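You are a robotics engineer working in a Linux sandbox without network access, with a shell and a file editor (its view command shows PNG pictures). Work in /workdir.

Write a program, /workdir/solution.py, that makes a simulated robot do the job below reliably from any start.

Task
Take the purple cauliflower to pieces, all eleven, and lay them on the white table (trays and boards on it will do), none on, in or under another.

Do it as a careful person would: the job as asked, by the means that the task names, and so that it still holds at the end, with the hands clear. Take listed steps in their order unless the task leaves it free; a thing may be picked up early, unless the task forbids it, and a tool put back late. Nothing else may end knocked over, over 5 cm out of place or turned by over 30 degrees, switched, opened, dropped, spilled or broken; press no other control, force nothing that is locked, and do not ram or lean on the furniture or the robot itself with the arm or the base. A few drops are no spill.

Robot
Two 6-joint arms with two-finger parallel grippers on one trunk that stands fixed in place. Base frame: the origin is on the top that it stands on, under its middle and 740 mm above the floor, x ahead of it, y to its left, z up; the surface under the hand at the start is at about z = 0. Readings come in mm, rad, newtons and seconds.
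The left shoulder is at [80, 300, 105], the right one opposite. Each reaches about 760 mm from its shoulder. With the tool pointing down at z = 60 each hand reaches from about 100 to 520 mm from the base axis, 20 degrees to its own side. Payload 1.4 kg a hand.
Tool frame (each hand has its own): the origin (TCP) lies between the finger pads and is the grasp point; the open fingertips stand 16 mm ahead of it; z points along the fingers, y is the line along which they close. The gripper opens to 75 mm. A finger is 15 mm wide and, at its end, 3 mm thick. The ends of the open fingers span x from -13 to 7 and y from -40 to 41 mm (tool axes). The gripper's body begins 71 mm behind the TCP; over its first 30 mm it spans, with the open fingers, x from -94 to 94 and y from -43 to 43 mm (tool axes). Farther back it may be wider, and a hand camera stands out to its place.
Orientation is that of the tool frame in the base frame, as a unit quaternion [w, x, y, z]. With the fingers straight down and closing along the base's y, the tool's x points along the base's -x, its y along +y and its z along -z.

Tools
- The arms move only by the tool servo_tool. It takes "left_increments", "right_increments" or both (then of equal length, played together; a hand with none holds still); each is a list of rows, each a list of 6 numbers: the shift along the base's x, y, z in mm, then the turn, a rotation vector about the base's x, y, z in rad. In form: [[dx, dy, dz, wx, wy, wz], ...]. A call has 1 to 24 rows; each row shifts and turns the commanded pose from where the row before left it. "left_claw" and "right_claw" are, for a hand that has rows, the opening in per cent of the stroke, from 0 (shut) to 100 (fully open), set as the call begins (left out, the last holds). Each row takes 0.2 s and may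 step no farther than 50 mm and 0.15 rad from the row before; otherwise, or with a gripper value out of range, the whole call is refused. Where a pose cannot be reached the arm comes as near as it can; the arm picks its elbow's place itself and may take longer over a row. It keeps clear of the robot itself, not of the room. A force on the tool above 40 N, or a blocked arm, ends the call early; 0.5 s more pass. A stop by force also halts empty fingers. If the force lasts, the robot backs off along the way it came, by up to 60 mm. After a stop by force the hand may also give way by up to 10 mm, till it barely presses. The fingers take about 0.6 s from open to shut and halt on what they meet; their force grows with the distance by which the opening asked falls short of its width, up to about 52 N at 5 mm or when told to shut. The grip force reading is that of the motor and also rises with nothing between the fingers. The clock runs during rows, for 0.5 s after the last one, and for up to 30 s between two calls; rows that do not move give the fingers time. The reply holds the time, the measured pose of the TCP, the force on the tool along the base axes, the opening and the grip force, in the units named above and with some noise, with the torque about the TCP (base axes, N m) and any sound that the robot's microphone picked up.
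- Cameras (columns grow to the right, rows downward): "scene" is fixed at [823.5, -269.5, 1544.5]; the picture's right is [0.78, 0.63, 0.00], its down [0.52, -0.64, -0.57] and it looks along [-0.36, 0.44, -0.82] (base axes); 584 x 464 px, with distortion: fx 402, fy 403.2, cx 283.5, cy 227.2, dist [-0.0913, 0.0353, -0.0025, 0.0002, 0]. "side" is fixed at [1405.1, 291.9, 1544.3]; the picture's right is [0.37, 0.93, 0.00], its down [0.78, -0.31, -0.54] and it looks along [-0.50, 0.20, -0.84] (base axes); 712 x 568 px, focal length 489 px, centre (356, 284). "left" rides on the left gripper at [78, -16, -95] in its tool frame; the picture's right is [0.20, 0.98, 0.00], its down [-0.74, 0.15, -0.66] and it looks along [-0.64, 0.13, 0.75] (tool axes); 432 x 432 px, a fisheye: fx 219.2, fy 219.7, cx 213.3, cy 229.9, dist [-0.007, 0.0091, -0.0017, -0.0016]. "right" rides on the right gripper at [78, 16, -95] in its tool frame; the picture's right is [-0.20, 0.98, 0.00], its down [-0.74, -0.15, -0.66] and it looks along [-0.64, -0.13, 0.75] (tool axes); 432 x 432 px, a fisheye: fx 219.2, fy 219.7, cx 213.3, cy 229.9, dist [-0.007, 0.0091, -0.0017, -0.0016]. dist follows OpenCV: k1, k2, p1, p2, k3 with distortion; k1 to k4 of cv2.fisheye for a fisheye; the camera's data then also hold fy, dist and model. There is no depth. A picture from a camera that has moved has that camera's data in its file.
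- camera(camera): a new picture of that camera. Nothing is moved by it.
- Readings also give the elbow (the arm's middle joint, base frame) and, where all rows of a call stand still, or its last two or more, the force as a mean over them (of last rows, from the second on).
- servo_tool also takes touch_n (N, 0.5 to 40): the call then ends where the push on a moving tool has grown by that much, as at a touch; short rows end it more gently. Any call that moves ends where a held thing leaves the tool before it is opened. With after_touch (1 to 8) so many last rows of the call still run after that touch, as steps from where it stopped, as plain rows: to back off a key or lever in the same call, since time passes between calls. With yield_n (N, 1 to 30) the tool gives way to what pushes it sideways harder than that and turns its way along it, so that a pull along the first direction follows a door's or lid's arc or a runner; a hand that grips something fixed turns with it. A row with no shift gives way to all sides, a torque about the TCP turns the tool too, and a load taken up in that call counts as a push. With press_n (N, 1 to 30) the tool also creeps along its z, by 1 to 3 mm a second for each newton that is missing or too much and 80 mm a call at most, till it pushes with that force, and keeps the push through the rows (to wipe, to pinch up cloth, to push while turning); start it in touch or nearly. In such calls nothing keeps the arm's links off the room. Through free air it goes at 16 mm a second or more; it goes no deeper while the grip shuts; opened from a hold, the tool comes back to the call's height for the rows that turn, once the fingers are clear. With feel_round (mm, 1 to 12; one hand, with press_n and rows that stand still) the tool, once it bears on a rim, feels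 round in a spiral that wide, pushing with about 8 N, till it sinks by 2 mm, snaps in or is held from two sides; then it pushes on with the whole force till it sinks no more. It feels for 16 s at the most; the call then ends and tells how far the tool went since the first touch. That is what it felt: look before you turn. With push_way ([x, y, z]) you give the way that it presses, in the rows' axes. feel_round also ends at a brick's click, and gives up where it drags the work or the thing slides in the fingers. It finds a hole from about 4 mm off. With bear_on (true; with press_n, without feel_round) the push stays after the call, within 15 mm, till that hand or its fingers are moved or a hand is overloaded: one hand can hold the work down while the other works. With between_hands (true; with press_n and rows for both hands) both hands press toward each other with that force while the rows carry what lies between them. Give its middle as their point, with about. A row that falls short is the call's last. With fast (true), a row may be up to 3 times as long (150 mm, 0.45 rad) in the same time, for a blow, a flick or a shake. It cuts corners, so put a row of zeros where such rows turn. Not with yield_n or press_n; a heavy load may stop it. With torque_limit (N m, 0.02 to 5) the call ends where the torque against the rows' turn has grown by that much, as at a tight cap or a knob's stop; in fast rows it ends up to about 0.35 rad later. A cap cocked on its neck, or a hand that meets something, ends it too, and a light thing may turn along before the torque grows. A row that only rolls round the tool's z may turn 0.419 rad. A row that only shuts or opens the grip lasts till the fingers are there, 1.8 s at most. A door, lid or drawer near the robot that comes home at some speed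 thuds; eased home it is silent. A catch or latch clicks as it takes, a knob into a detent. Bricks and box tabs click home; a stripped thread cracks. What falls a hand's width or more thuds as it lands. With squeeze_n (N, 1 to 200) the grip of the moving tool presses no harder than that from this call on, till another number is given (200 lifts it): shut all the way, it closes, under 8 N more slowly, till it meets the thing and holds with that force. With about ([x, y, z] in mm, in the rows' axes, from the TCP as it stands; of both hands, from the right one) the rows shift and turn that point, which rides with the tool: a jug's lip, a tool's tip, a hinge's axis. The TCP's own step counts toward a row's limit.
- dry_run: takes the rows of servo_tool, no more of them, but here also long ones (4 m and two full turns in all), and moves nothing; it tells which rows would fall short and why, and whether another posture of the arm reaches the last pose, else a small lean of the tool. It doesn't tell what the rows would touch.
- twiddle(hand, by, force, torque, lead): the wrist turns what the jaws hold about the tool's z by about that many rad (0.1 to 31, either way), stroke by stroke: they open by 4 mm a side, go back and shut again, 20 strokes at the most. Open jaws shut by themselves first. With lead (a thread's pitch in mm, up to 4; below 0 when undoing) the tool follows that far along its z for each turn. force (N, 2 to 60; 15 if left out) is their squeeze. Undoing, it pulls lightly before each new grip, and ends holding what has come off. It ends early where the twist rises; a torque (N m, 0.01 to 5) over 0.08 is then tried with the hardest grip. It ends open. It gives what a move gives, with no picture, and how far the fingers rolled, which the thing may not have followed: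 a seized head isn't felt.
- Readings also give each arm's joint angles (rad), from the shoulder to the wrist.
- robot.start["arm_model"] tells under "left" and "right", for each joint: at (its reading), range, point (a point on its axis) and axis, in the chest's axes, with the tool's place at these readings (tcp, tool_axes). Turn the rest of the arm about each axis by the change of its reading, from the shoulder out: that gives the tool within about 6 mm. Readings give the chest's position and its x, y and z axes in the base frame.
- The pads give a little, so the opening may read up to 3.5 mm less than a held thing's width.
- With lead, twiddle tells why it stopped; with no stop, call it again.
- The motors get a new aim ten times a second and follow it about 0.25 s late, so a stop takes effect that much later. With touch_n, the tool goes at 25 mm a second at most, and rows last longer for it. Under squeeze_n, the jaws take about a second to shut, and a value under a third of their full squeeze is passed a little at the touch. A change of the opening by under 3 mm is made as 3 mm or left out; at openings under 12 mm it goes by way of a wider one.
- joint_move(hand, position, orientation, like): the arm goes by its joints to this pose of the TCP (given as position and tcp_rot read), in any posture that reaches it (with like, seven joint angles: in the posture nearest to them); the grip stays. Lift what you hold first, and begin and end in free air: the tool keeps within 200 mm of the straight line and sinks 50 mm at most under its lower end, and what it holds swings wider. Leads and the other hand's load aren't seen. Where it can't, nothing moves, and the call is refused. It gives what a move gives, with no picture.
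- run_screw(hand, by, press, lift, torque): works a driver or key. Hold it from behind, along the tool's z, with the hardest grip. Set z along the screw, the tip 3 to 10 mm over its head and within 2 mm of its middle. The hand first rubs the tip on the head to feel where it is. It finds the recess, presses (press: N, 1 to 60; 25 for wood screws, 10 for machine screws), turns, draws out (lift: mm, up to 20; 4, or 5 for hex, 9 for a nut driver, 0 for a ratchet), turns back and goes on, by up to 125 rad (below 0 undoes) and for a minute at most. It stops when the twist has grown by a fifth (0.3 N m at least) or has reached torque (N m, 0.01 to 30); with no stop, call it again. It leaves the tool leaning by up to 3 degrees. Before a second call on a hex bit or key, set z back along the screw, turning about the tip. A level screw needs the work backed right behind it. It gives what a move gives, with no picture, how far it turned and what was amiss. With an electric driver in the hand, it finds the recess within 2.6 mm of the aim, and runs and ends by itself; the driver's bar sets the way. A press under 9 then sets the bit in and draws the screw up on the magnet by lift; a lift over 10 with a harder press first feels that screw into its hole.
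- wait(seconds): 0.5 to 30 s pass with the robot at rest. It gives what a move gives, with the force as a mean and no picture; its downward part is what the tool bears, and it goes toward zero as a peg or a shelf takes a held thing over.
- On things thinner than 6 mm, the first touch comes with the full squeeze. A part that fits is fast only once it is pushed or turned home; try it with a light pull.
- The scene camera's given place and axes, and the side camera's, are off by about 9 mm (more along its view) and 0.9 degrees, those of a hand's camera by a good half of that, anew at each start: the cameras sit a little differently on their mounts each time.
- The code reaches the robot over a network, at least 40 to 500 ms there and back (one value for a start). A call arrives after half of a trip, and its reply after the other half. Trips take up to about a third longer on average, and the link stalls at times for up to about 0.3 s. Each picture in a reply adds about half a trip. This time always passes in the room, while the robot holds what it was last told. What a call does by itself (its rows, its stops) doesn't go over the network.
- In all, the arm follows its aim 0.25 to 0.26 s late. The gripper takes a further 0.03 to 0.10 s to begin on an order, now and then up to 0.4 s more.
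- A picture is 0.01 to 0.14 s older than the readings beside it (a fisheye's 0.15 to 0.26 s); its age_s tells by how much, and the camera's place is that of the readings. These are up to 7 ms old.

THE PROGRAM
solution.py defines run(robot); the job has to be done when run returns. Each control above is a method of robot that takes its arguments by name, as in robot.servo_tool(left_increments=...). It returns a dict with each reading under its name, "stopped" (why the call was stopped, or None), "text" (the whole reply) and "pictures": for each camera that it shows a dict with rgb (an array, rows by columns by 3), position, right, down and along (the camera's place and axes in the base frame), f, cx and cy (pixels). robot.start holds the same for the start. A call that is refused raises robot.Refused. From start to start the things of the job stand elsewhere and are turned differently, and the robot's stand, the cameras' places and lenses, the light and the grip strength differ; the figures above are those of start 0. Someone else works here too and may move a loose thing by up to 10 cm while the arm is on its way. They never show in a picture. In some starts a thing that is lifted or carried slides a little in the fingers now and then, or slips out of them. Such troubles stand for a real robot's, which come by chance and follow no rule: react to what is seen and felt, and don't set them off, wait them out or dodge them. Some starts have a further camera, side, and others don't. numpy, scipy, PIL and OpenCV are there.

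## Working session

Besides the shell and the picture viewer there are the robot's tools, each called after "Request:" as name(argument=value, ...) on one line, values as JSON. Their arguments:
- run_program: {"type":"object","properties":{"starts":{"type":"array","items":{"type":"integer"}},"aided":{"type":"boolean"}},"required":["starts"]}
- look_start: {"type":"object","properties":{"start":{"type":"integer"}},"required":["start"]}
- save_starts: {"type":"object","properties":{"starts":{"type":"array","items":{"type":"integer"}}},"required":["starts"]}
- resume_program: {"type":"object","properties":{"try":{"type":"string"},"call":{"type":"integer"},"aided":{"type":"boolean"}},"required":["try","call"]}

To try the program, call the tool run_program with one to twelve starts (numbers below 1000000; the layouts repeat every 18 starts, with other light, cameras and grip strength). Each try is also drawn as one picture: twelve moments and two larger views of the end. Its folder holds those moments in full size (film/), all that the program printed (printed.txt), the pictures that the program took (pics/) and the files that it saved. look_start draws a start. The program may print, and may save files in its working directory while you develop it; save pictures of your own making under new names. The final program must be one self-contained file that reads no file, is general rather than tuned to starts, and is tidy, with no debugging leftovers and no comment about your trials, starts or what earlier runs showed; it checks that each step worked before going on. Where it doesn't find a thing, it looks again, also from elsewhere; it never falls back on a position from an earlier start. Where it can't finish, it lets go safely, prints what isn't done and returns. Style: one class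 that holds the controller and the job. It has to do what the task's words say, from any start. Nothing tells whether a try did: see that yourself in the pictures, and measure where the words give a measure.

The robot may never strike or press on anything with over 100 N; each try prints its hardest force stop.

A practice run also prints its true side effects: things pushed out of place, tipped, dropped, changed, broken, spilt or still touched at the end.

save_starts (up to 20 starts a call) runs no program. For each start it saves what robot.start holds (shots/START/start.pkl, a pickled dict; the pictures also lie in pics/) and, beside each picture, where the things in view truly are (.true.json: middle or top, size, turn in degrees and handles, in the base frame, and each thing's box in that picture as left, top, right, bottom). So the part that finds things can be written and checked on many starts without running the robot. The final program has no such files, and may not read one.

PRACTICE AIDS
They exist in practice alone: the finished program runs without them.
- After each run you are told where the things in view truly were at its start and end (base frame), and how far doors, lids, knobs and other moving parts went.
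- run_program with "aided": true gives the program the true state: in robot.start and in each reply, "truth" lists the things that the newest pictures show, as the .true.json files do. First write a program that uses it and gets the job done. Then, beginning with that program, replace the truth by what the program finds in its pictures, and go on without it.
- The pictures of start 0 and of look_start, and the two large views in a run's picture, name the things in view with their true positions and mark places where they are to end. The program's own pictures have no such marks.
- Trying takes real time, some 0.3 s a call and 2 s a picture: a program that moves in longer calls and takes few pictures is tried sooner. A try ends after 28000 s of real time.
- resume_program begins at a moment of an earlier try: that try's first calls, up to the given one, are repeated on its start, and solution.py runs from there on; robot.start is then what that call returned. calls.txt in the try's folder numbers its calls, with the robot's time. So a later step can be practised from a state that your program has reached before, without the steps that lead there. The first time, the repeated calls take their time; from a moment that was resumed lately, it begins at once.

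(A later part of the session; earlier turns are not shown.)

View /workdir/tmp/scenes0.png

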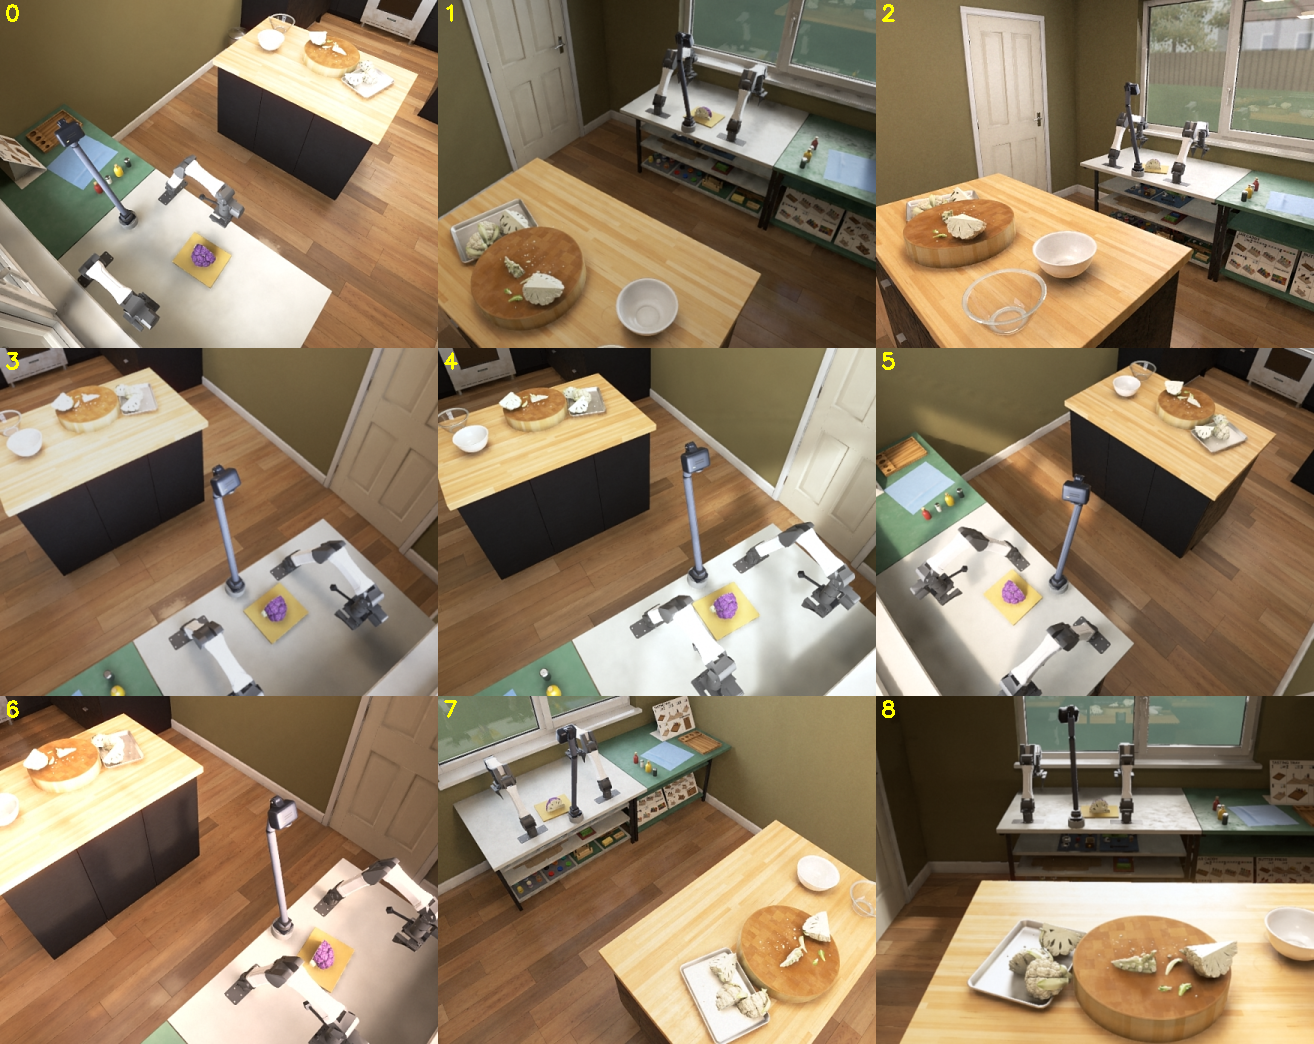

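View /workdir/tmp/scenes1.png

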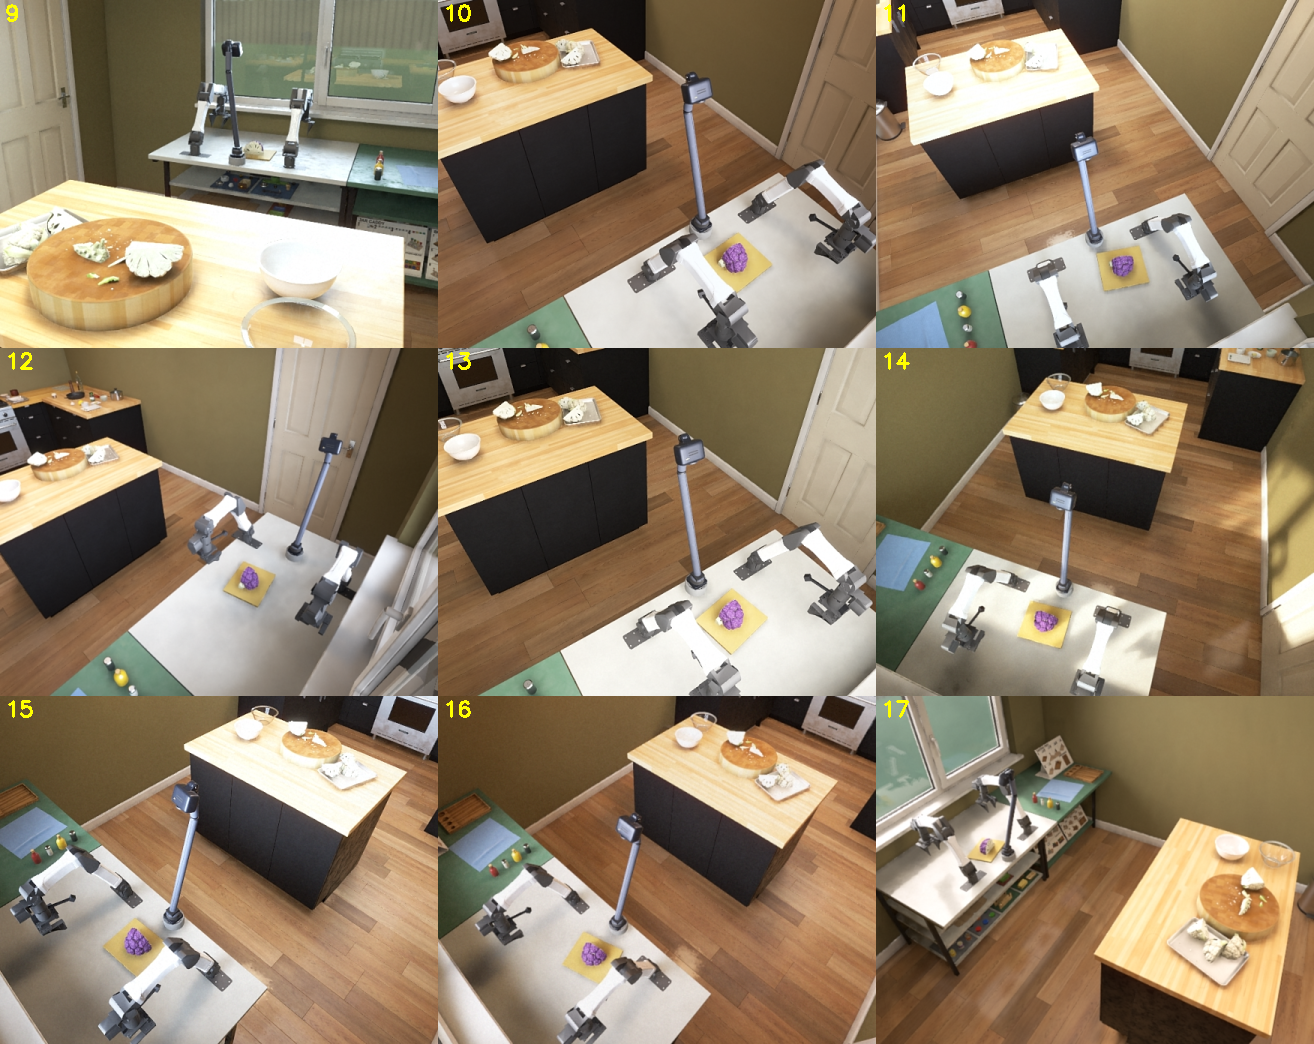

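```bash
cd /workdir; python3 -c "
import json,glob,pickle,numpy as np
for s in range(18):
    th={}
    for c in ['scene','left','right','side']:
        for x in json.load(open(f'shots/{s}/pics/000_{c}.true.json'))['things']:
            th[(x['name'],tuple(x.get('centre',x.get('top'))))]=x
    core=[x for x in th.values() if x['name']=='purple cauliflower'][0]
    a=np.radians(core['yaw']);R=np.array([[np.cos(a),-np.sin(a),0],[np.sin(a),np.cos(a),0],[0,0,1]])
    print('==',s,core['centre'],core['yaw'])
    if s<4 or s==12:
      for x in th.values():
        if x['name'] in('purple floret','yellow parts board'):
            print('   ',np.round(R.T@(np.array(x['centre'])-core['centre']),1),x['size'],x['foot_top_z'])
    else: print(len([x for x in th.values() if x['name']=='purple floret']), [np.round(R.T@(np.array(x['centre'])-core['centre']),1) for x in th.values() if x['name']=='yellow parts board'])
"
python3 -c "
import pickle,numpy as np,cv2
for k in range(2):
  ims=[]
  for s in range(k*9,k*9+9):
    st=pickle.load(open(f'shots/{s}/start.pkl','rb'))
    im=np.hstack([cv2.resize(st['pictures'][c]['rgb'],(288,288),interpolation=cv2.INTER_AREA) for c in ['left','right']])
    cv2.putText(im,str(s),(5,20),0,0.7,(255,255,0),2)
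    ims.append(im)
  g=np.vstack([np.hstack(ims[i*3:i*3+3]) for i in range(3)])
  cv2.imwrite(f'tmp/hands{k}.png',g[...,::-1])
"
```

```text
== 0 [436.0, 103.0, 31.0] 4.0
    [62.2  0.7 -1. ] [46.0, 38.0, 35.0] [12.0, 47.0]
    [51.  -1.6 24. ] [48.0, 42.0, 50.0] [30.0, 80.0]
    [ 50.4 -24.6   2. ] [48.0, 50.0, 42.0] [12.0, 55.0]
    [25.  -0.7 40. ] [45.0, 40.0, 56.0] [43.0, 99.0]
    [ 29.4 -24.1  25. ] [47.0, 52.0, 52.0] [30.0, 82.0]
    [ 25.3 -39.9   1. ] [42.0, 56.0, 40.0] [12.0, 52.0]
    [-1.6 -7.9 36. ] [33.0, 53.0, 57.0] [39.0, 96.0]
    [ -0.4 -34.1   7. ] [33.0, 54.0, 52.0] [12.0, 64.0]
    [-19.3  -3.7  24. ] [31.0, 44.0, 49.0] [30.0, 79.0]
    [-18.6 -21.8   4. ] [31.0, 50.0, 45.0] [12.0, 57.0]
    [ 20.8 -17.5 -25. ] [240.0, 200.0, 12.0] [0.0, 12.0]
== 1 [187.0, -32.0, 31.0] 87.0
    [62.1 -0.7 -1. ] [46.0, 38.0, 35.0] [12.0, 47.0]
    [51.1 -1.3 24. ] [48.0, 42.0, 50.0] [30.0, 80.0]
    [25.1 -0.7 40. ] [45.0, 40.0, 56.0] [43.0, 99.0]
    [-1.6 -7.1 36. ] [33.0, 53.0, 57.0] [39.0, 96.0]
    [-19.9  -3.   24. ] [31.0, 44.0, 49.0] [30.0, 79.0]
    [-18.9 -22.    4. ] [31.0, 50.0, 45.0] [12.0, 57.0]
    [ 21.  -17.9 -25. ] [240.0, 200.0, 12.0] [0.0, 12.0]
== 2 [202.0, -36.0, 31.0] 114.0
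    [62.2 -0.3 -1. ] [46.0, 38.0, 35.0] [12.0, 47.0]
    [50.7 -1.8 24. ] [48.0, 42.0, 50.0] [30.0, 80.0]
    [24.7 -1.1 40. ] [45.0, 40.0, 56.0] [43.0, 99.0]
    [ 28.4 -24.7  25. ] [47.0, 52.0, 52.0] [30.0, 82.0]
    [ 25.1 -39.6   1. ] [42.0, 56.0, 40.0] [12.0, 52.0]
    [-2.3 -7.7 36. ] [33.0, 53.0, 57.0] [39.0, 96.0]
    [ -1.1 -34.5   7. ] [33.0, 54.0, 52.0] [12.0, 64.0]
    [-19.1  -3.5  24. ] [31.0, 44.0, 49.0] [30.0, 79.0]
    [-19.1 -23.2   4. ] [31.0, 50.0, 45.0] [12.0, 57.0]
    [ 21.4 -18.3 -25. ] [240.0, 200.0, 12.0] [0.0, 12.0]
== 3 [195.0, 64.0, 31.0] 93.0
    [51.  -1.7 24. ] [48.0, 42.0, 50.0] [30.0, 80.0]
    [ 49.8 -24.6   2. ] [48.0, 50.0, 42.0] [12.0, 55.0]
    [25.  -0.3 40. ] [45.0, 40.0, 56.0] [43.0, 99.0]
    [ 27.8 -24.5  25. ] [47.0, 52.0, 52.0] [30.0, 82.0]
    [ 24.  -39.3   1. ] [42.0, 56.0, 40.0] [12.0, 52.0]
    [-2.4 -7.9 36. ] [33.0, 53.0, 57.0] [39.0, 96.0]
    [ -1.8 -34.    7. ] [33.0, 54.0, 52.0] [12.0, 64.0]
    [-20.2  -2.9  24. ] [31.0, 44.0, 49.0] [30.0, 79.0]
    [-19.2 -22.    4. ] [31.0, 50.0, 45.0] [12.0, 57.0]
    [ 20.1 -18.1 -25. ] [240.0, 200.0, 12.0] [0.0, 12.0]
== 4 [179.0, -9.0, 31.0] 85.0
10 [array([ 20.6, -17.3, -25. ])]
== 5 [193.0, -142.0, 31.0] 93.0
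9 [array([ 20.1, -18.1, -25. ])]
== 6 [203.0, 1.0, 31.0] 100.0
8 [array([ 20.2, -17.8, -25. ])]
== 7 [177.0, 43.0, 31.0] 83.0
5 [array([ 21.4, -18.5, -25. ])]
== 8 [199.0, -155.0, 31.0] 91.0
8 [array([ 20.7, -18.4, -25. ])]
== 9 [183.0, -66.0, 31.0] 92.0
6 [array([ 20.4, -17.7, -25. ])]
== 10 [195.0, -7.0, 31.0] 92.0
9 [array([ 20.4, -17.7, -25. ])]
== 11 [183.0, 55.0, 31.0] 78.0
9 [array([ 20.4, -19.2, -25. ])]
== 12 [360.0, -97.0, 31.0] -171.0
    [61.8  0.3 -1. ] [46.0, 38.0, 35.0] [12.0, 47.0]
    [50.5 -0.9 24. ] [48.0, 42.0, 50.0] [30.0, 80.0]
    [ 49.8 -24.1   2. ] [48.0, 50.0, 42.0] [12.0, 55.0]
    [25.3  0.  40. ] [45.0, 40.0, 56.0] [43.0, 99.0]
    [ 28.6 -23.8  25. ] [47.0, 52.0, 52.0] [30.0, 82.0]
    [ 24.2 -39.3   1. ] [42.0, 56.0, 40.0] [12.0, 52.0]
    [-2.1 -6.8 36. ] [33.0, 53.0, 57.0] [39.0, 96.0]
    [ -1.4 -34.2   7. ] [33.0, 54.0, 52.0] [12.0, 64.0]
    [-19.7  -3.   24. ] [31.0, 44.0, 49.0] [30.0, 79.0]
    [-19.7 -22.2   4. ] [31.0, 50.0, 45.0] [12.0, 57.0]
    [ 20.5 -17.4 -25. ] [240.0, 200.0, 12.0] [0.0, 12.0]
== 13 [201.0, 0.0, 31.0] 98.0
9 [array([ 20.7, -18.1, -25. ])]
== 14 [201.0, -46.0, 31.0] 95.0
10 [array([ 21.5, -17.9, -25. ])]
== 15 [194.0, -41.0, 31.0] 95.0
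9 [array([ 20.4, -18.9, -25. ])]
== 16 [199.0, 7.0, 31.0] 107.0
10 [array([ 20.7, -17.8, -25. ])]
== 17 [187.0, -8.0, 31.0] 104.0
10 [array([ 21.4, -17.7, -25. ])]
```

View /workdir/tmp/hands0.png

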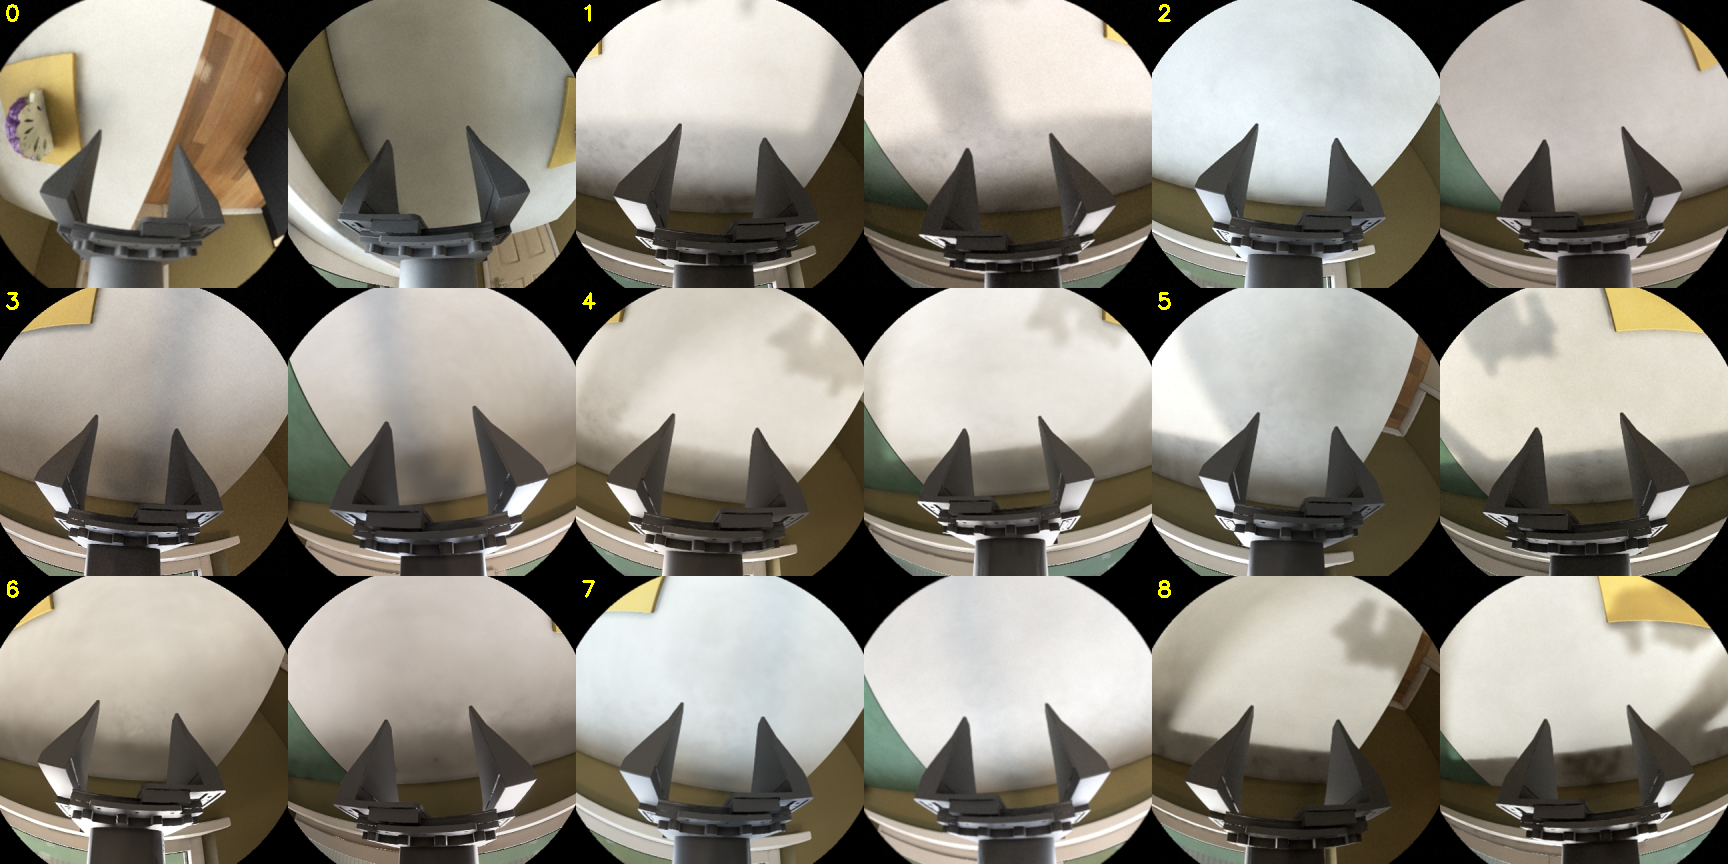

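```bash
mkdir -p /workdir/dev; cd /workdir/dev; cat > kin.py <<'EOF'
import numpy as np
from scipy.spatial.transform import Rotation as Rot
def rv(v): return Rot.from_rotvec(v).as_matrix()
def q2R(q): return Rot.from_quat([q[1],q[2],q[3],q[0]]).as_matrix()
def R2q(R):
    q=Rot.from_matrix(R).as_quat(); return [float(q[3]),float(q[0]),float(q[1]),float(q[2])]
def rlog(R): return Rot.from_matrix(R).as_rotvec()
def unit(v):
    v=np.asarray(v,float); return v/np.linalg.norm(v)
def skew(a): return np.array([[0,-a[2],a[1]],[a[2],0,-a[0]],[-a[1],a[0],0]])
J=[0,1,3,4,5,6]
class Arm:
    def __init__(s,m,chest):
        s.at=np.array(m['at'])[J]; s.rng=np.array(m['range'])[J]
        s.pt=np.array(m['point'])[J]+chest; s.ax=np.array([unit(m['axis'][j]) for j in J])
        s.tcp=np.array(m['tcp'])+chest; s.R0=np.array(m['tool_axes']).T
        u,_,v=np.linalg.svd(s.R0); s.R0=u@v
        s.K=[skew(a) for a in s.ax]; s.K2=[k@k for k in s.K]
    def fk(s,q,full=False):
        R=np.eye(3);t=np.zeros(3);P=[];A=[]
        for i in range(6):
            P.append(R@s.pt[i]+t);A.append(R@s.ax[i])
            d=q[i]-s.at[i]
            r=np.eye(3)+np.sin(d)*s.K[i]+(1-np.cos(d))*s.K2[i]
            t=t+R@(s.pt[i]-r@s.pt[i]);R=R@r
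        p=R@s.tcp+t;Rt=R@s.R0
        return (p,Rt,np.array(P),np.array(A)) if full else (p,Rt)
    def ik(s,p,R,q0,it=60):
        q=np.array(q0,float)
        for _ in range(it):
            pp,RR,P,A=s.fk(q,True)
            e=np.r_[p-pp,200*rlog(R@RR.T)]
            if np.linalg.norm(e)<0.05: break
            Jm=np.vstack([np.cross(A,pp-P).T,200*A.T])
            dq=np.linalg.solve(Jm.T@Jm+25*np.eye(6),Jm.T@e)
            dq*=min(1,0.4/np.abs(dq).max())
            q=np.clip(q+dq,s.rng[:,0],s.rng[:,1])
        return q,np.linalg.norm(e)
def frame(z,y):
    z=unit(z);y=np.asarray(y,float);y=unit(y-z*(y@z));return np.column_stack([np.cross(y,z),y,z])
EOF
cat > t1.py <<'EOF'
import pickle,numpy as np
from kin import *
st=pickle.load(open('../shots/4/start.pkl','rb'))
for h in ['left','right']:
    a=Arm(st['arm_model'][h],np.array(st['chest position']))
    print(a.fk(a.at))
    for p in [(200,0,120),(200,0,40),(200,-150,40),(200,150,40),(450,100,40),(350,0,200)]:
        ok=[]
        for yaw in range(-180,180,15):
            R=rv([0,0,np.radians(yaw)])@np.diag([-1,1,-1.])
            q,e=a.ik(np.array(p,float),R,a.at)
            if e<1: ok.append(yaw)
        print(h,p,ok)
EOF
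python3 t1.py
```

```text
(array([398.3, 294.1, 117.7]), array([[-9.99996723e-01, -2.50334737e-03, -5.35863209e-04],
       [-2.49713203e-03,  9.99933022e-01, -1.13011216e-02],
       [ 5.64117951e-04, -1.12997464e-02, -9.99935997e-01]]))
left (200, 0, 120) [-165, -150, -135, -120, -105, -90, -75, -60, -45, -30, -15, 0, 15, 30, 45, 60]
left (200, 0, 40) [-165, -150, -135, -120, -105, -90, -75, -60, -45, -30, -15, 0, 15, 30, 45, 60]
left (200, -150, 40) [-165, -150, -135, -15, 0, 15, 30, 45]
left (200, 150, 40) [-165, -150, -135, -120, -105, -90, -75, -60, -45, -30, -15, 0, 15, 30, 45, 60, 75]
left (450, 100, 40) [-150, -135, -120, -105, -90, -75, -60, -45, -30, -15, 0, 15, 30, 45, 60, 75, 90]
left (350, 0, 200) []
(array([ 398. , -294.2,  125. ]), array([[-0.99994164,  0.00510745, -0.00951971],
       [ 0.00499284,  0.99991524,  0.01202412],
       [ 0.00958031,  0.01197588, -0.99988239]]))
right (200, 0, 120) [-60, -45, -30, -15, 0, 15, 30, 45, 60, 75, 90, 105, 120, 135, 150, 165]
right (200, 0, 40) [-60, -45, -30, -15, 0, 15, 30, 45, 60, 75, 90, 105, 120, 135, 150, 165]
right (200, -150, 40) [-75, -60, -45, -30, -15, 0, 15, 30, 45, 60, 75, 90, 105, 120, 135, 150, 165]
right (200, 150, 40) [-45, -30, -15, 0, 15, 135, 150, 165]
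right (450, 100, 40) []
right (350, 0, 200) []
```

```bash
cd /workdir/dev; cat > lib.py <<'EOF'
import pickle, time, os, sys
class Rig:
    def __init__(s,robot):
        s.r=robot; s.last=robot.start; s.log=[]
        st=robot.start
        s.arm={h:Arm(MODEL[h] if 'arm_model' not in st else st['arm_model'][h],np.array([0,0,105.])) for h in('left','right')}
        s.cmd={h:s.pose(h) for h in s.arm}
    def pose(s,h): return np.array(s.last[h+'_position'],float),q2R(s.last[h+'_tcp_rot'])
    def q(s,h): return np.array(s.last[h+'_joint angles'])[J]
    def call(s,name,**kw):
        r=getattr(s.r,name)(**kw)
        if 'left_position' in r or 'right_position' in r: s.last={**s.last,**r}
        s.log.append((name,kw,{k:v for k,v in r.items()},{h:s.cmd[h] for h in s.cmd}))
        return r
    def rows(s,h,poses):
        out=[];p0,R0=s.cmd[h]
        for p,R in poses:
            out.append([float(x) for x in np.r_[p-p0,rlog(R@R0.T)]]);p0,R0=p,R
        return out
    def play(s,h,poses,**kw):
        for i in range(0,len(poses),24):
            ch=poses[i:i+24]
            rows=s.rows(h,ch); s.cmd[h]=ch[-1]
            r=s.call('servo_tool',**{h+'_increments':rows},**kw)
            if r['stopped']:
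                print('STOP',r['text']); s.cmd[h]=s.pose(h); return r
        return r
    def line(s,h,p,R=None,step=30,turn=0.12,hold=0,**kw):
        p0,R0=s.cmd[h];R=R0 if R is None else R;p=np.array(p,float)
        w=rlog(R@R0.T);n=int(max(1,np.ceil(np.linalg.norm(p-p0)/step),np.ceil(np.linalg.norm(w)/turn)))
        return s.play(h,[(p0+(p-p0)*k/n,rv(w*k/n)@R0) for k in range(1,n+1)]+[(p,R)]*hold,**kw)
    def jgo(s,h,p,R,hold=2,**kw):
        a=s.arm[h];q0,_=a.ik(*s.cmd[h],s.q(h));q1,e=a.ik(np.array(p,float),R,q0)
        if e>1: q1,e=a.ik(np.array(p,float),R,a.at)
        if e>1: print('unreachable',h,p,e);return None
        n=1
        while True:
            ps=[a.fk(q0+(q1-q0)*k/n) for k in range(n+1)]
            if all(np.linalg.norm(b[0]-c[0])<40 and np.linalg.norm(rlog(b[1]@c[1].T))<0.13 for b,c in zip(ps,ps[1:])):break
            n+=1
        return s.play(h,ps[1:]+[ps[-1]]*hold,**kw)
    def show(s,h,tag=''):
        p,R=s.pose(h);pc,Rc=s.cmd[h];L=s.last
        print(tag,h,'t',L['time'],'p',np.round(p,1),'err',np.round(p-pc,1),'rot err',np.round(np.degrees(rlog(R@Rc.T)),1),'F',L[h+'_contact_force'],'M',L[h+'_moment'],'gap',L[h+'_finger_gap'],'gf',L[h+'_gripper_force'])
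    def save(s,name='log.pkl'): pickle.dump(s.log,open(name,'wb'))
CAM={'left':(np.array([78,-16,-95.]),np.array([[0.2,0.98,0],[-0.74,0.15,-0.66],[-0.64,0.13,0.75]]).T),
     'right':(np.array([78,16,-95.]),np.array([[-0.2,0.98,0],[-0.74,-0.15,-0.66],[-0.64,-0.13,0.75]]).T)}
DOWN=np.diag([-1,1,-1.])
def truth_of(r,name): return [t for t in r['truth'] if t['name']==name] if isinstance(r['truth'],list) else [t for t in r['truth']['things'] if t['name']==name]
EOF
cat > build.sh <<'EOF'
#!/bin/bash
cd /workdir/dev; cat kin.py lib.py "$@" > ../solution.py
EOF
chmod +x build.sh
cat > e1.py <<'EOF'
def run(robot):
    print(os.getcwd(), [m for m in dir(robot) if not m.startswith('_')])
    g=Rig(robot)
    print(type(robot.start['truth']), str(robot.start['truth'])[:600])
    c=np.array([198.,10,45])
    r=g.line('left',[330,200,150],hold=2); print(r['text']); print(r.keys(), list(r['pictures']))
    g.show('left')
    for h,yaws in(('left',[0,-45,-90,-135,-170,45]),('right',[0,45,90,135,170,-45])):
        for yaw in yaws:
            Z=rv([0,0,np.radians(yaw)])
            R=Z@DOWN
            p=c+Z@np.array([-15,0,85.])
            r=g.jgo(h,p,R)
            g.show(h,str(yaw))
            r=g.call('camera',camera=h)
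        g.jgo(h,[330,260 if h=='left' else -260,150],DOWN)
    print(r['text'])
    g.save()
EOF
./build.sh e1.py
```

```text
(no output)
```

Request:
run_program(starts=[4], aided=true)

```text
start 4: the program ran to its end; ended at 62 s after 29 calls; force stops 0; side effects: none; picture: runs/002_start4/film.png
truly, at the start (base frame, mm): white table top [345.0, -31.0, 0.0], turned 90.0 degrees; purple cauliflower middle [179.0, -9.0, 31.0], turned 85.0 degrees; purple floret middle [184.0, 53.0, 30.0], turned 85.0 degrees; purple floret middle [184.0, 41.0, 55.0], turned 85.0 degrees; purple floret middle [207.0, 39.0, 33.0], turned 85.0 degrees; purple floret middle [181.0, 16.0, 71.0], turned 85.0 degrees; purple floret middle [205.0, 17.0, 56.0], turned 85.0 degrees; purple floret middle [220.0, 12.0, 32.0], turned 85.0 degrees; purple floret middle [186.0, -12.0, 67.0], turned 85.0 degrees; purple floret middle [213.0, -13.0, 38.0], turned 85.0 degrees; purple floret middle [180.0, -29.0, 55.0], turned 85.0 degrees; purple floret middle [199.0, -30.0, 35.0], turned 85.0 degrees; yellow parts board middle [198.0, 10.0, 6.0], turned -95.0 degrees
truly, at the end (base frame, mm): white table top [345.0, -31.0, 0.0], turned 90.0 degrees; purple cauliflower middle [179.0, -9.0, 31.0], turned 85.0 degrees; purple floret middle [184.0, 53.0, 30.0], turned 85.0 degrees; purple floret middle [184.0, 41.0, 55.0], turned 85.0 degrees; purple floret middle [207.0, 39.0, 33.0], turned 85.0 degrees; purple floret middle [181.0, 16.0, 71.0], turned 85.0 degrees; purple floret middle [205.0, 17.0, 56.0], turned 85.0 degrees; purple floret middle [220.0, 12.0, 32.0], turned 85.0 degrees; purple floret middle [186.0, -12.0, 67.0], turned 85.0 degrees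; purple floret middle [213.0, -13.0, 38.0], turned 85.0 degrees; purple floret middle [180.0, -29.0, 55.0], turned 85.0 degrees; purple floret middle [199.0, -30.0, 35.0], turned 85.0 degrees; yellow parts board middle [198.0, 10.0, 6.0], turned -95.0 degrees
.9, 344.1]
left joints allow a turn about the tool's z of: [2.443, -1.745]
chest position: [-0.0, 0.1, 105.0]
chest axes: [[1.0, 0.0, 0.0], [0.0, 1.0, 0.0], [0.0, 0.0, 1.0]]
dict_keys(['stopped', 'text', 'time', 'left_position', 'left_tcp_rot', 'left_contact_force', 'left_mean force', 'left_moment', 'left_finger_gap', 'left_gripper_force', 'left_joint angles', 'left_elbow', 'right_position', 'right_tcp_rot', 'right_contact_force', 'right_mean force', 'right_moment', 'right_finger_gap', 'right_gripper_force', 'right_joint angles', 'right_elbow', "left joints allow a turn about the tool's z of", 'chest position', 'chest axes', 'truth', 'pictures']) []
 left t 2.2 p [337.3 199.1 145.8] err [ 7.3 -0.9 -4.2] rot err [-0.5 -0.1 -0.2] F [2.5, -0.2, 0.7] M [-0.04, -0.01, -0.02] gap 75.1 gf 0.1
0 left t 5.0 p [181.7   9.8 131.6] err [-1.3 -0.2  1.6] rot err [ 0.   0.6 -0.7] F [0.6, 0.4, -0.2] M [-0.01, 0.0, -0.03] gap 75.1 gf 0.1
-45 left t 8.4 p [185.5  24.6 130.8] err [-1.9  4.   0.8] rot err [-0.1  0.4  0.8] F [-1.3, 3.2, -1.8] M [0.0, 0.07, 0.04] gap 75.1 gf 0.0
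-90 left t 11.9 p [197.2  27.7 130.4] err [-0.8  2.7  0.4] rot err [-0.   0.3  1. ] F [-0.6, 2.3, -2.0] M [-0.03, 0.02, 0.03] gap 75.1 gf 0.1
-135 left t 15.4 p [209.5  20.8 125.3] err [ 0.9  0.2 -4.7] rot err [1.2 0.7 1.2] F [0.8, -2.1, 0.5] M [-0.02, 0.01, -0.01] gap 75.1 gf 0.1
-170 left t 18.5 p [213.4  13.4 126.2] err [ 0.6  0.8 -3.8] rot err [0.7 0.6 1.1] F [0.3, -1.1, 0.0] M [0.02, 0.02, 0.01] gap 75.1 gf 0.1
45 left t 27.4 p [184.8  -3.2 126.3] err [-2.6 -2.6 -3.7] rot err [ 0.7  0.8 -1. ] F [0.7, -2.1, 0.2] M [0.0, 0.01, -0.03] gap 75.1 gf 0.2
0 right t 34.9 p [180.9  13.5 125.4] err [-2.1  3.5 -4.6] rot err [-0.8  1.1  0.5] F [1.8, 1.4, 1.0] M [0.01, 0.05, 0.02] gap 75.1 gf 0.0
45 right t 38.4 p [187.   -2.2 131.5] err [-0.4 -1.6  1.5] rot err [ 0.7  0.3 -1. ] F [0.3, -3.6, -1.7] M [0.04, 0.0, -0.01] gap 75.1 gf 0.1
90 right t 41.9 p [197.5  -6.6 132. ] err [-0.5 -1.6  2. ] rot err [ 0.6  0.2 -1. ] F [-1.3, -3.0, -1.2] M [-0.01, 0.01, -0.03] gap 75.1 gf 0.0
135 right t 45.5 p [2.088e+02 1.000e-01 1.259e+02] err [ 0.2  0.7 -4.1] rot err [-0.8  0.8 -1.4] F [2.2, 2.1, 0.7] M [-0.03, 0.01, -0.02] gap 75.1 gf 0.0
170 right t 48.6 p [213.8   7.1 126.1] err [ 1.  -0.3 -3.9] rot err [-0.6  0.7 -1. ] F [0.9, 2.2, 1.7] M [-0.03, -0.01, -0.01] gap 75.1 gf 0.0
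-45 right t 57.5 p [183.7  22.4 126.2] err [-3.7  1.8 -3.8] rot err [-0.7  1.   1.3] F [1.2, 1.2, 1.0] M [-0.01, 0.04, 0.02] gap 75.1 gf 0.0
taken
```

```bash
cd /workdir; ls -R runs/002_start4 | head -80; head -c 2500 runs/002_start4/printed.txt; cat runs/002_start4/calls.txt | cut -c1-200 | head
```

```text
runs/002_start4:
calls.txt
film
film.png
log.pkl
pics
printed.txt
solution.py

runs/002_start4/film:
00_0s.png
01_5s.png
02_12s.png
03_18s.png
04_25s.png
05_31s.png
06_31s.png
07_38s.png
08_46s.png
09_55s.png
10_61s.png
11_62s.png

runs/002_start4/pics:
000_left.json
000_left.png
000_right.json
000_right.png
000_scene.json
000_scene.png
000_side.json
000_side.png
003_left.json
003_left.png
006_left.json
006_left.png
009_left.json
009_left.png
011_left.json
011_left.png
014_left.json
014_left.png
018_left.json
018_left.png
022_right.json
022_right.png
025_right.json
025_right.png
027_right.json
027_right.png
030_right.json
030_right.png
032_right.json
032_right.png
036_right.json
036_right.png
/workdir/runs/002_start4 ['Refused', 'start']
<class 'list'> [{'name': 'white table', 'top': [345.0, -31.0, 0.0], 'size': [1193.0, 780.0], 'yaw': 90.0}, {'name': 'purple cauliflower', 'centre': [179.0, -9.0, 31.0], 'size': [92.0, 39.0, 39.0], 'yaw': 85.0, 'tilt': 0, 'foot_top_z': [12.0, 51.0]}, {'name': 'purple floret', 'centre': [184.0, 53.0, 30.0], 'size': [46.0, 38.0, 35.0], 'yaw': 85.0, 'tilt': 0, 'foot_top_z': [12.0, 47.0]}, {'name': 'purple floret', 'centre': [184.0, 41.0, 55.0], 'size': [48.0, 42.0, 50.0], 'yaw': 85.0, 'tilt': 0, 'foot_top_z': [30.0, 80.0]}, {'name': 'purple floret', 'centre': [207.0, 39.0, 33.0], 'size': [48.0, 50.0, 42.0], 'yaw
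time: 2.2
left_position: [337.3, 199.1, 145.8]
left_tcp_rot: [0.001, 0.001, 1.0, -0.009]
left_contact_force: [2.5, -0.2, 0.7]
left_mean force: [1.77, -0.65, 0.65]
left_moment: [-0.04, -0.01, -0.02]
left_finger_gap: 75.1
left_gripper_force: 0.1
left_joint angles: [0.297, 0.246, 0.0, 1.466, 1.424, 1.555, 0.295]
left_elbow: [139.9, 274.9, 360.9]
right_position: [398.2, -293.9, 125.0]
right_tcp_rot: [-0.004, 0.002, 1.0, 0.006]
right_contact_force: [-0.1, 0.7, 0.6]
right_mean force: [-0.22, -0.02, -0.4]
right_moment: [0.01, 0.03, -0.02]
right_finger_gap: 75.1
right_gripper_force: 0.1
right_joint angles: [0.01, 0.442, 0.0, 1.285, 1.424, 1.559, 0.014]
right_elbow: [193.0, -298.9, 344.1]
left joints allow a turn about the tool's z of: [2.443, -1.745]
chest position: [-0.0, 0.1, 105.0]
chest axes: [[1.0, 0.0, 0.0], [0.0, 1.0, 0.0], [0.0, 0.0, 1.0]]
dict_keys(['stopped', 'text', 'time', 'left_position', 'left_tcp_rot', 'left_contact_force', 'left_mean force', 'left_moment', 'left_finger_gap', 'left_gripper_force', 'left_joint angles', 'left_elbow', 'right_position', 'right_tcp_rot', 'right_contact_force', 'right_mean force', 'right_moment', 'right_finger_gap', 'right_gripper_force', 'right_joint angles', 'right_elbow', "left joints allow a turn about the tool's z of", 'chest position', 'chest axes', 'truth', 'pictures']) []
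 left t 2.2 p [337.3 199.1 145.8] err [ 7.3 -0.9 -4.2] rot err [-0.5 -0.1 -0.2] F [2.5, -0.2, 0.7] M [-0.04, -0.01, -0.02] gap 75.1 gf 0.1
0 left t 5.0 p [181.7   9.8 131.6] err [-1.3 -0.2  1.6] rot err [ 0.   0.6 -0.7] F [0.6, 0.4, -0.2] M [-0.01, 0.0, -0.03] gap 75.1 gf 0.1
-45 left t 8.4 p [185.5  24.6 130.8] err [-1.9  4.   0.8] rot err [-0.1  0.4  0.8] F [-1.3, 3.2, -1.8] M [0.0, 0.07, 0.04] gap 75.1 gf 0.0
-90 left t 11.9 p [197.2  27.7 130.4] err [-0.8  2.7  0.4] rot err [-0.   0.3  1. ] F 1 2.2 s servo_tool
2 5.0 s servo_tool
3 5.4 s camera
4 8.4 s servo_tool
5 8.9 s camera
6 11.9 s servo_tool
7 12.4 s camera
8 15.4 s servo_tool
9 15.9 s camera
10 18.5 s servo_tool
```

View /workdir/runs/002_start4/film.png

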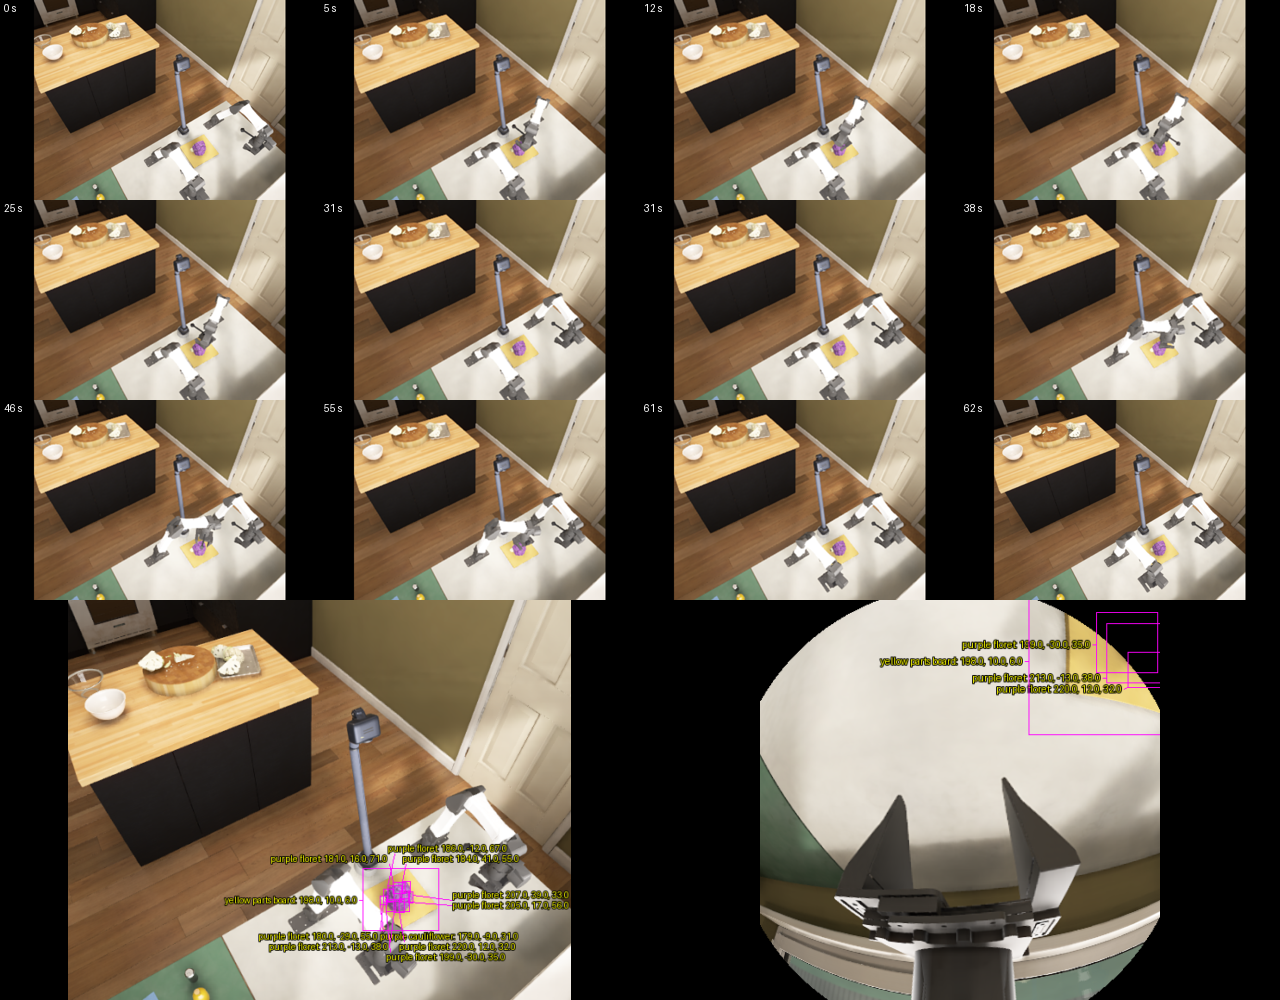

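```bash
cd /workdir; cat > dev/mont.py <<'EOF'
import sys,cv2,numpy as np,os
def mont(files,out,cols=4,scale=1.0,crop=None):
    ims=[]
    for f in files:
        im=cv2.imread(f) if isinstance(f,str) else f
        if crop: im=im[crop[1]:crop[3],crop[0]:crop[2]]
        im=cv2.resize(im,None,fx=scale,fy=scale,interpolation=cv2.INTER_CUBIC if scale>1 else cv2.INTER_AREA)
        if isinstance(f,str): cv2.putText(im,os.path.basename(f)[:-4],(3,14),0,0.45,(0,255,255),1)
        ims.append(im)
    H=max(i.shape[0] for i in ims);W=max(i.shape[1] for i in ims)
    ims=[cv2.copyMakeBorder(i,0,H-i.shape[0],0,W-i.shape[1],0) for i in ims]
    while len(ims)%cols: ims.append(np.zeros_like(ims[0]))
    cv2.imwrite(out,np.vstack([np.hstack(ims[i:i+cols]) for i in range(0,len(ims),cols)]))
if __name__=='__main__':
    mont(sys.argv[4:],sys.argv[1],int(sys.argv[2]),float(sys.argv[3]))
EOF
python3 dev/mont.py tmp/m.png 4 1 $(ls runs/002_start4/pics/0*.png | grep -v 000_)
```

```text
(no output)
```

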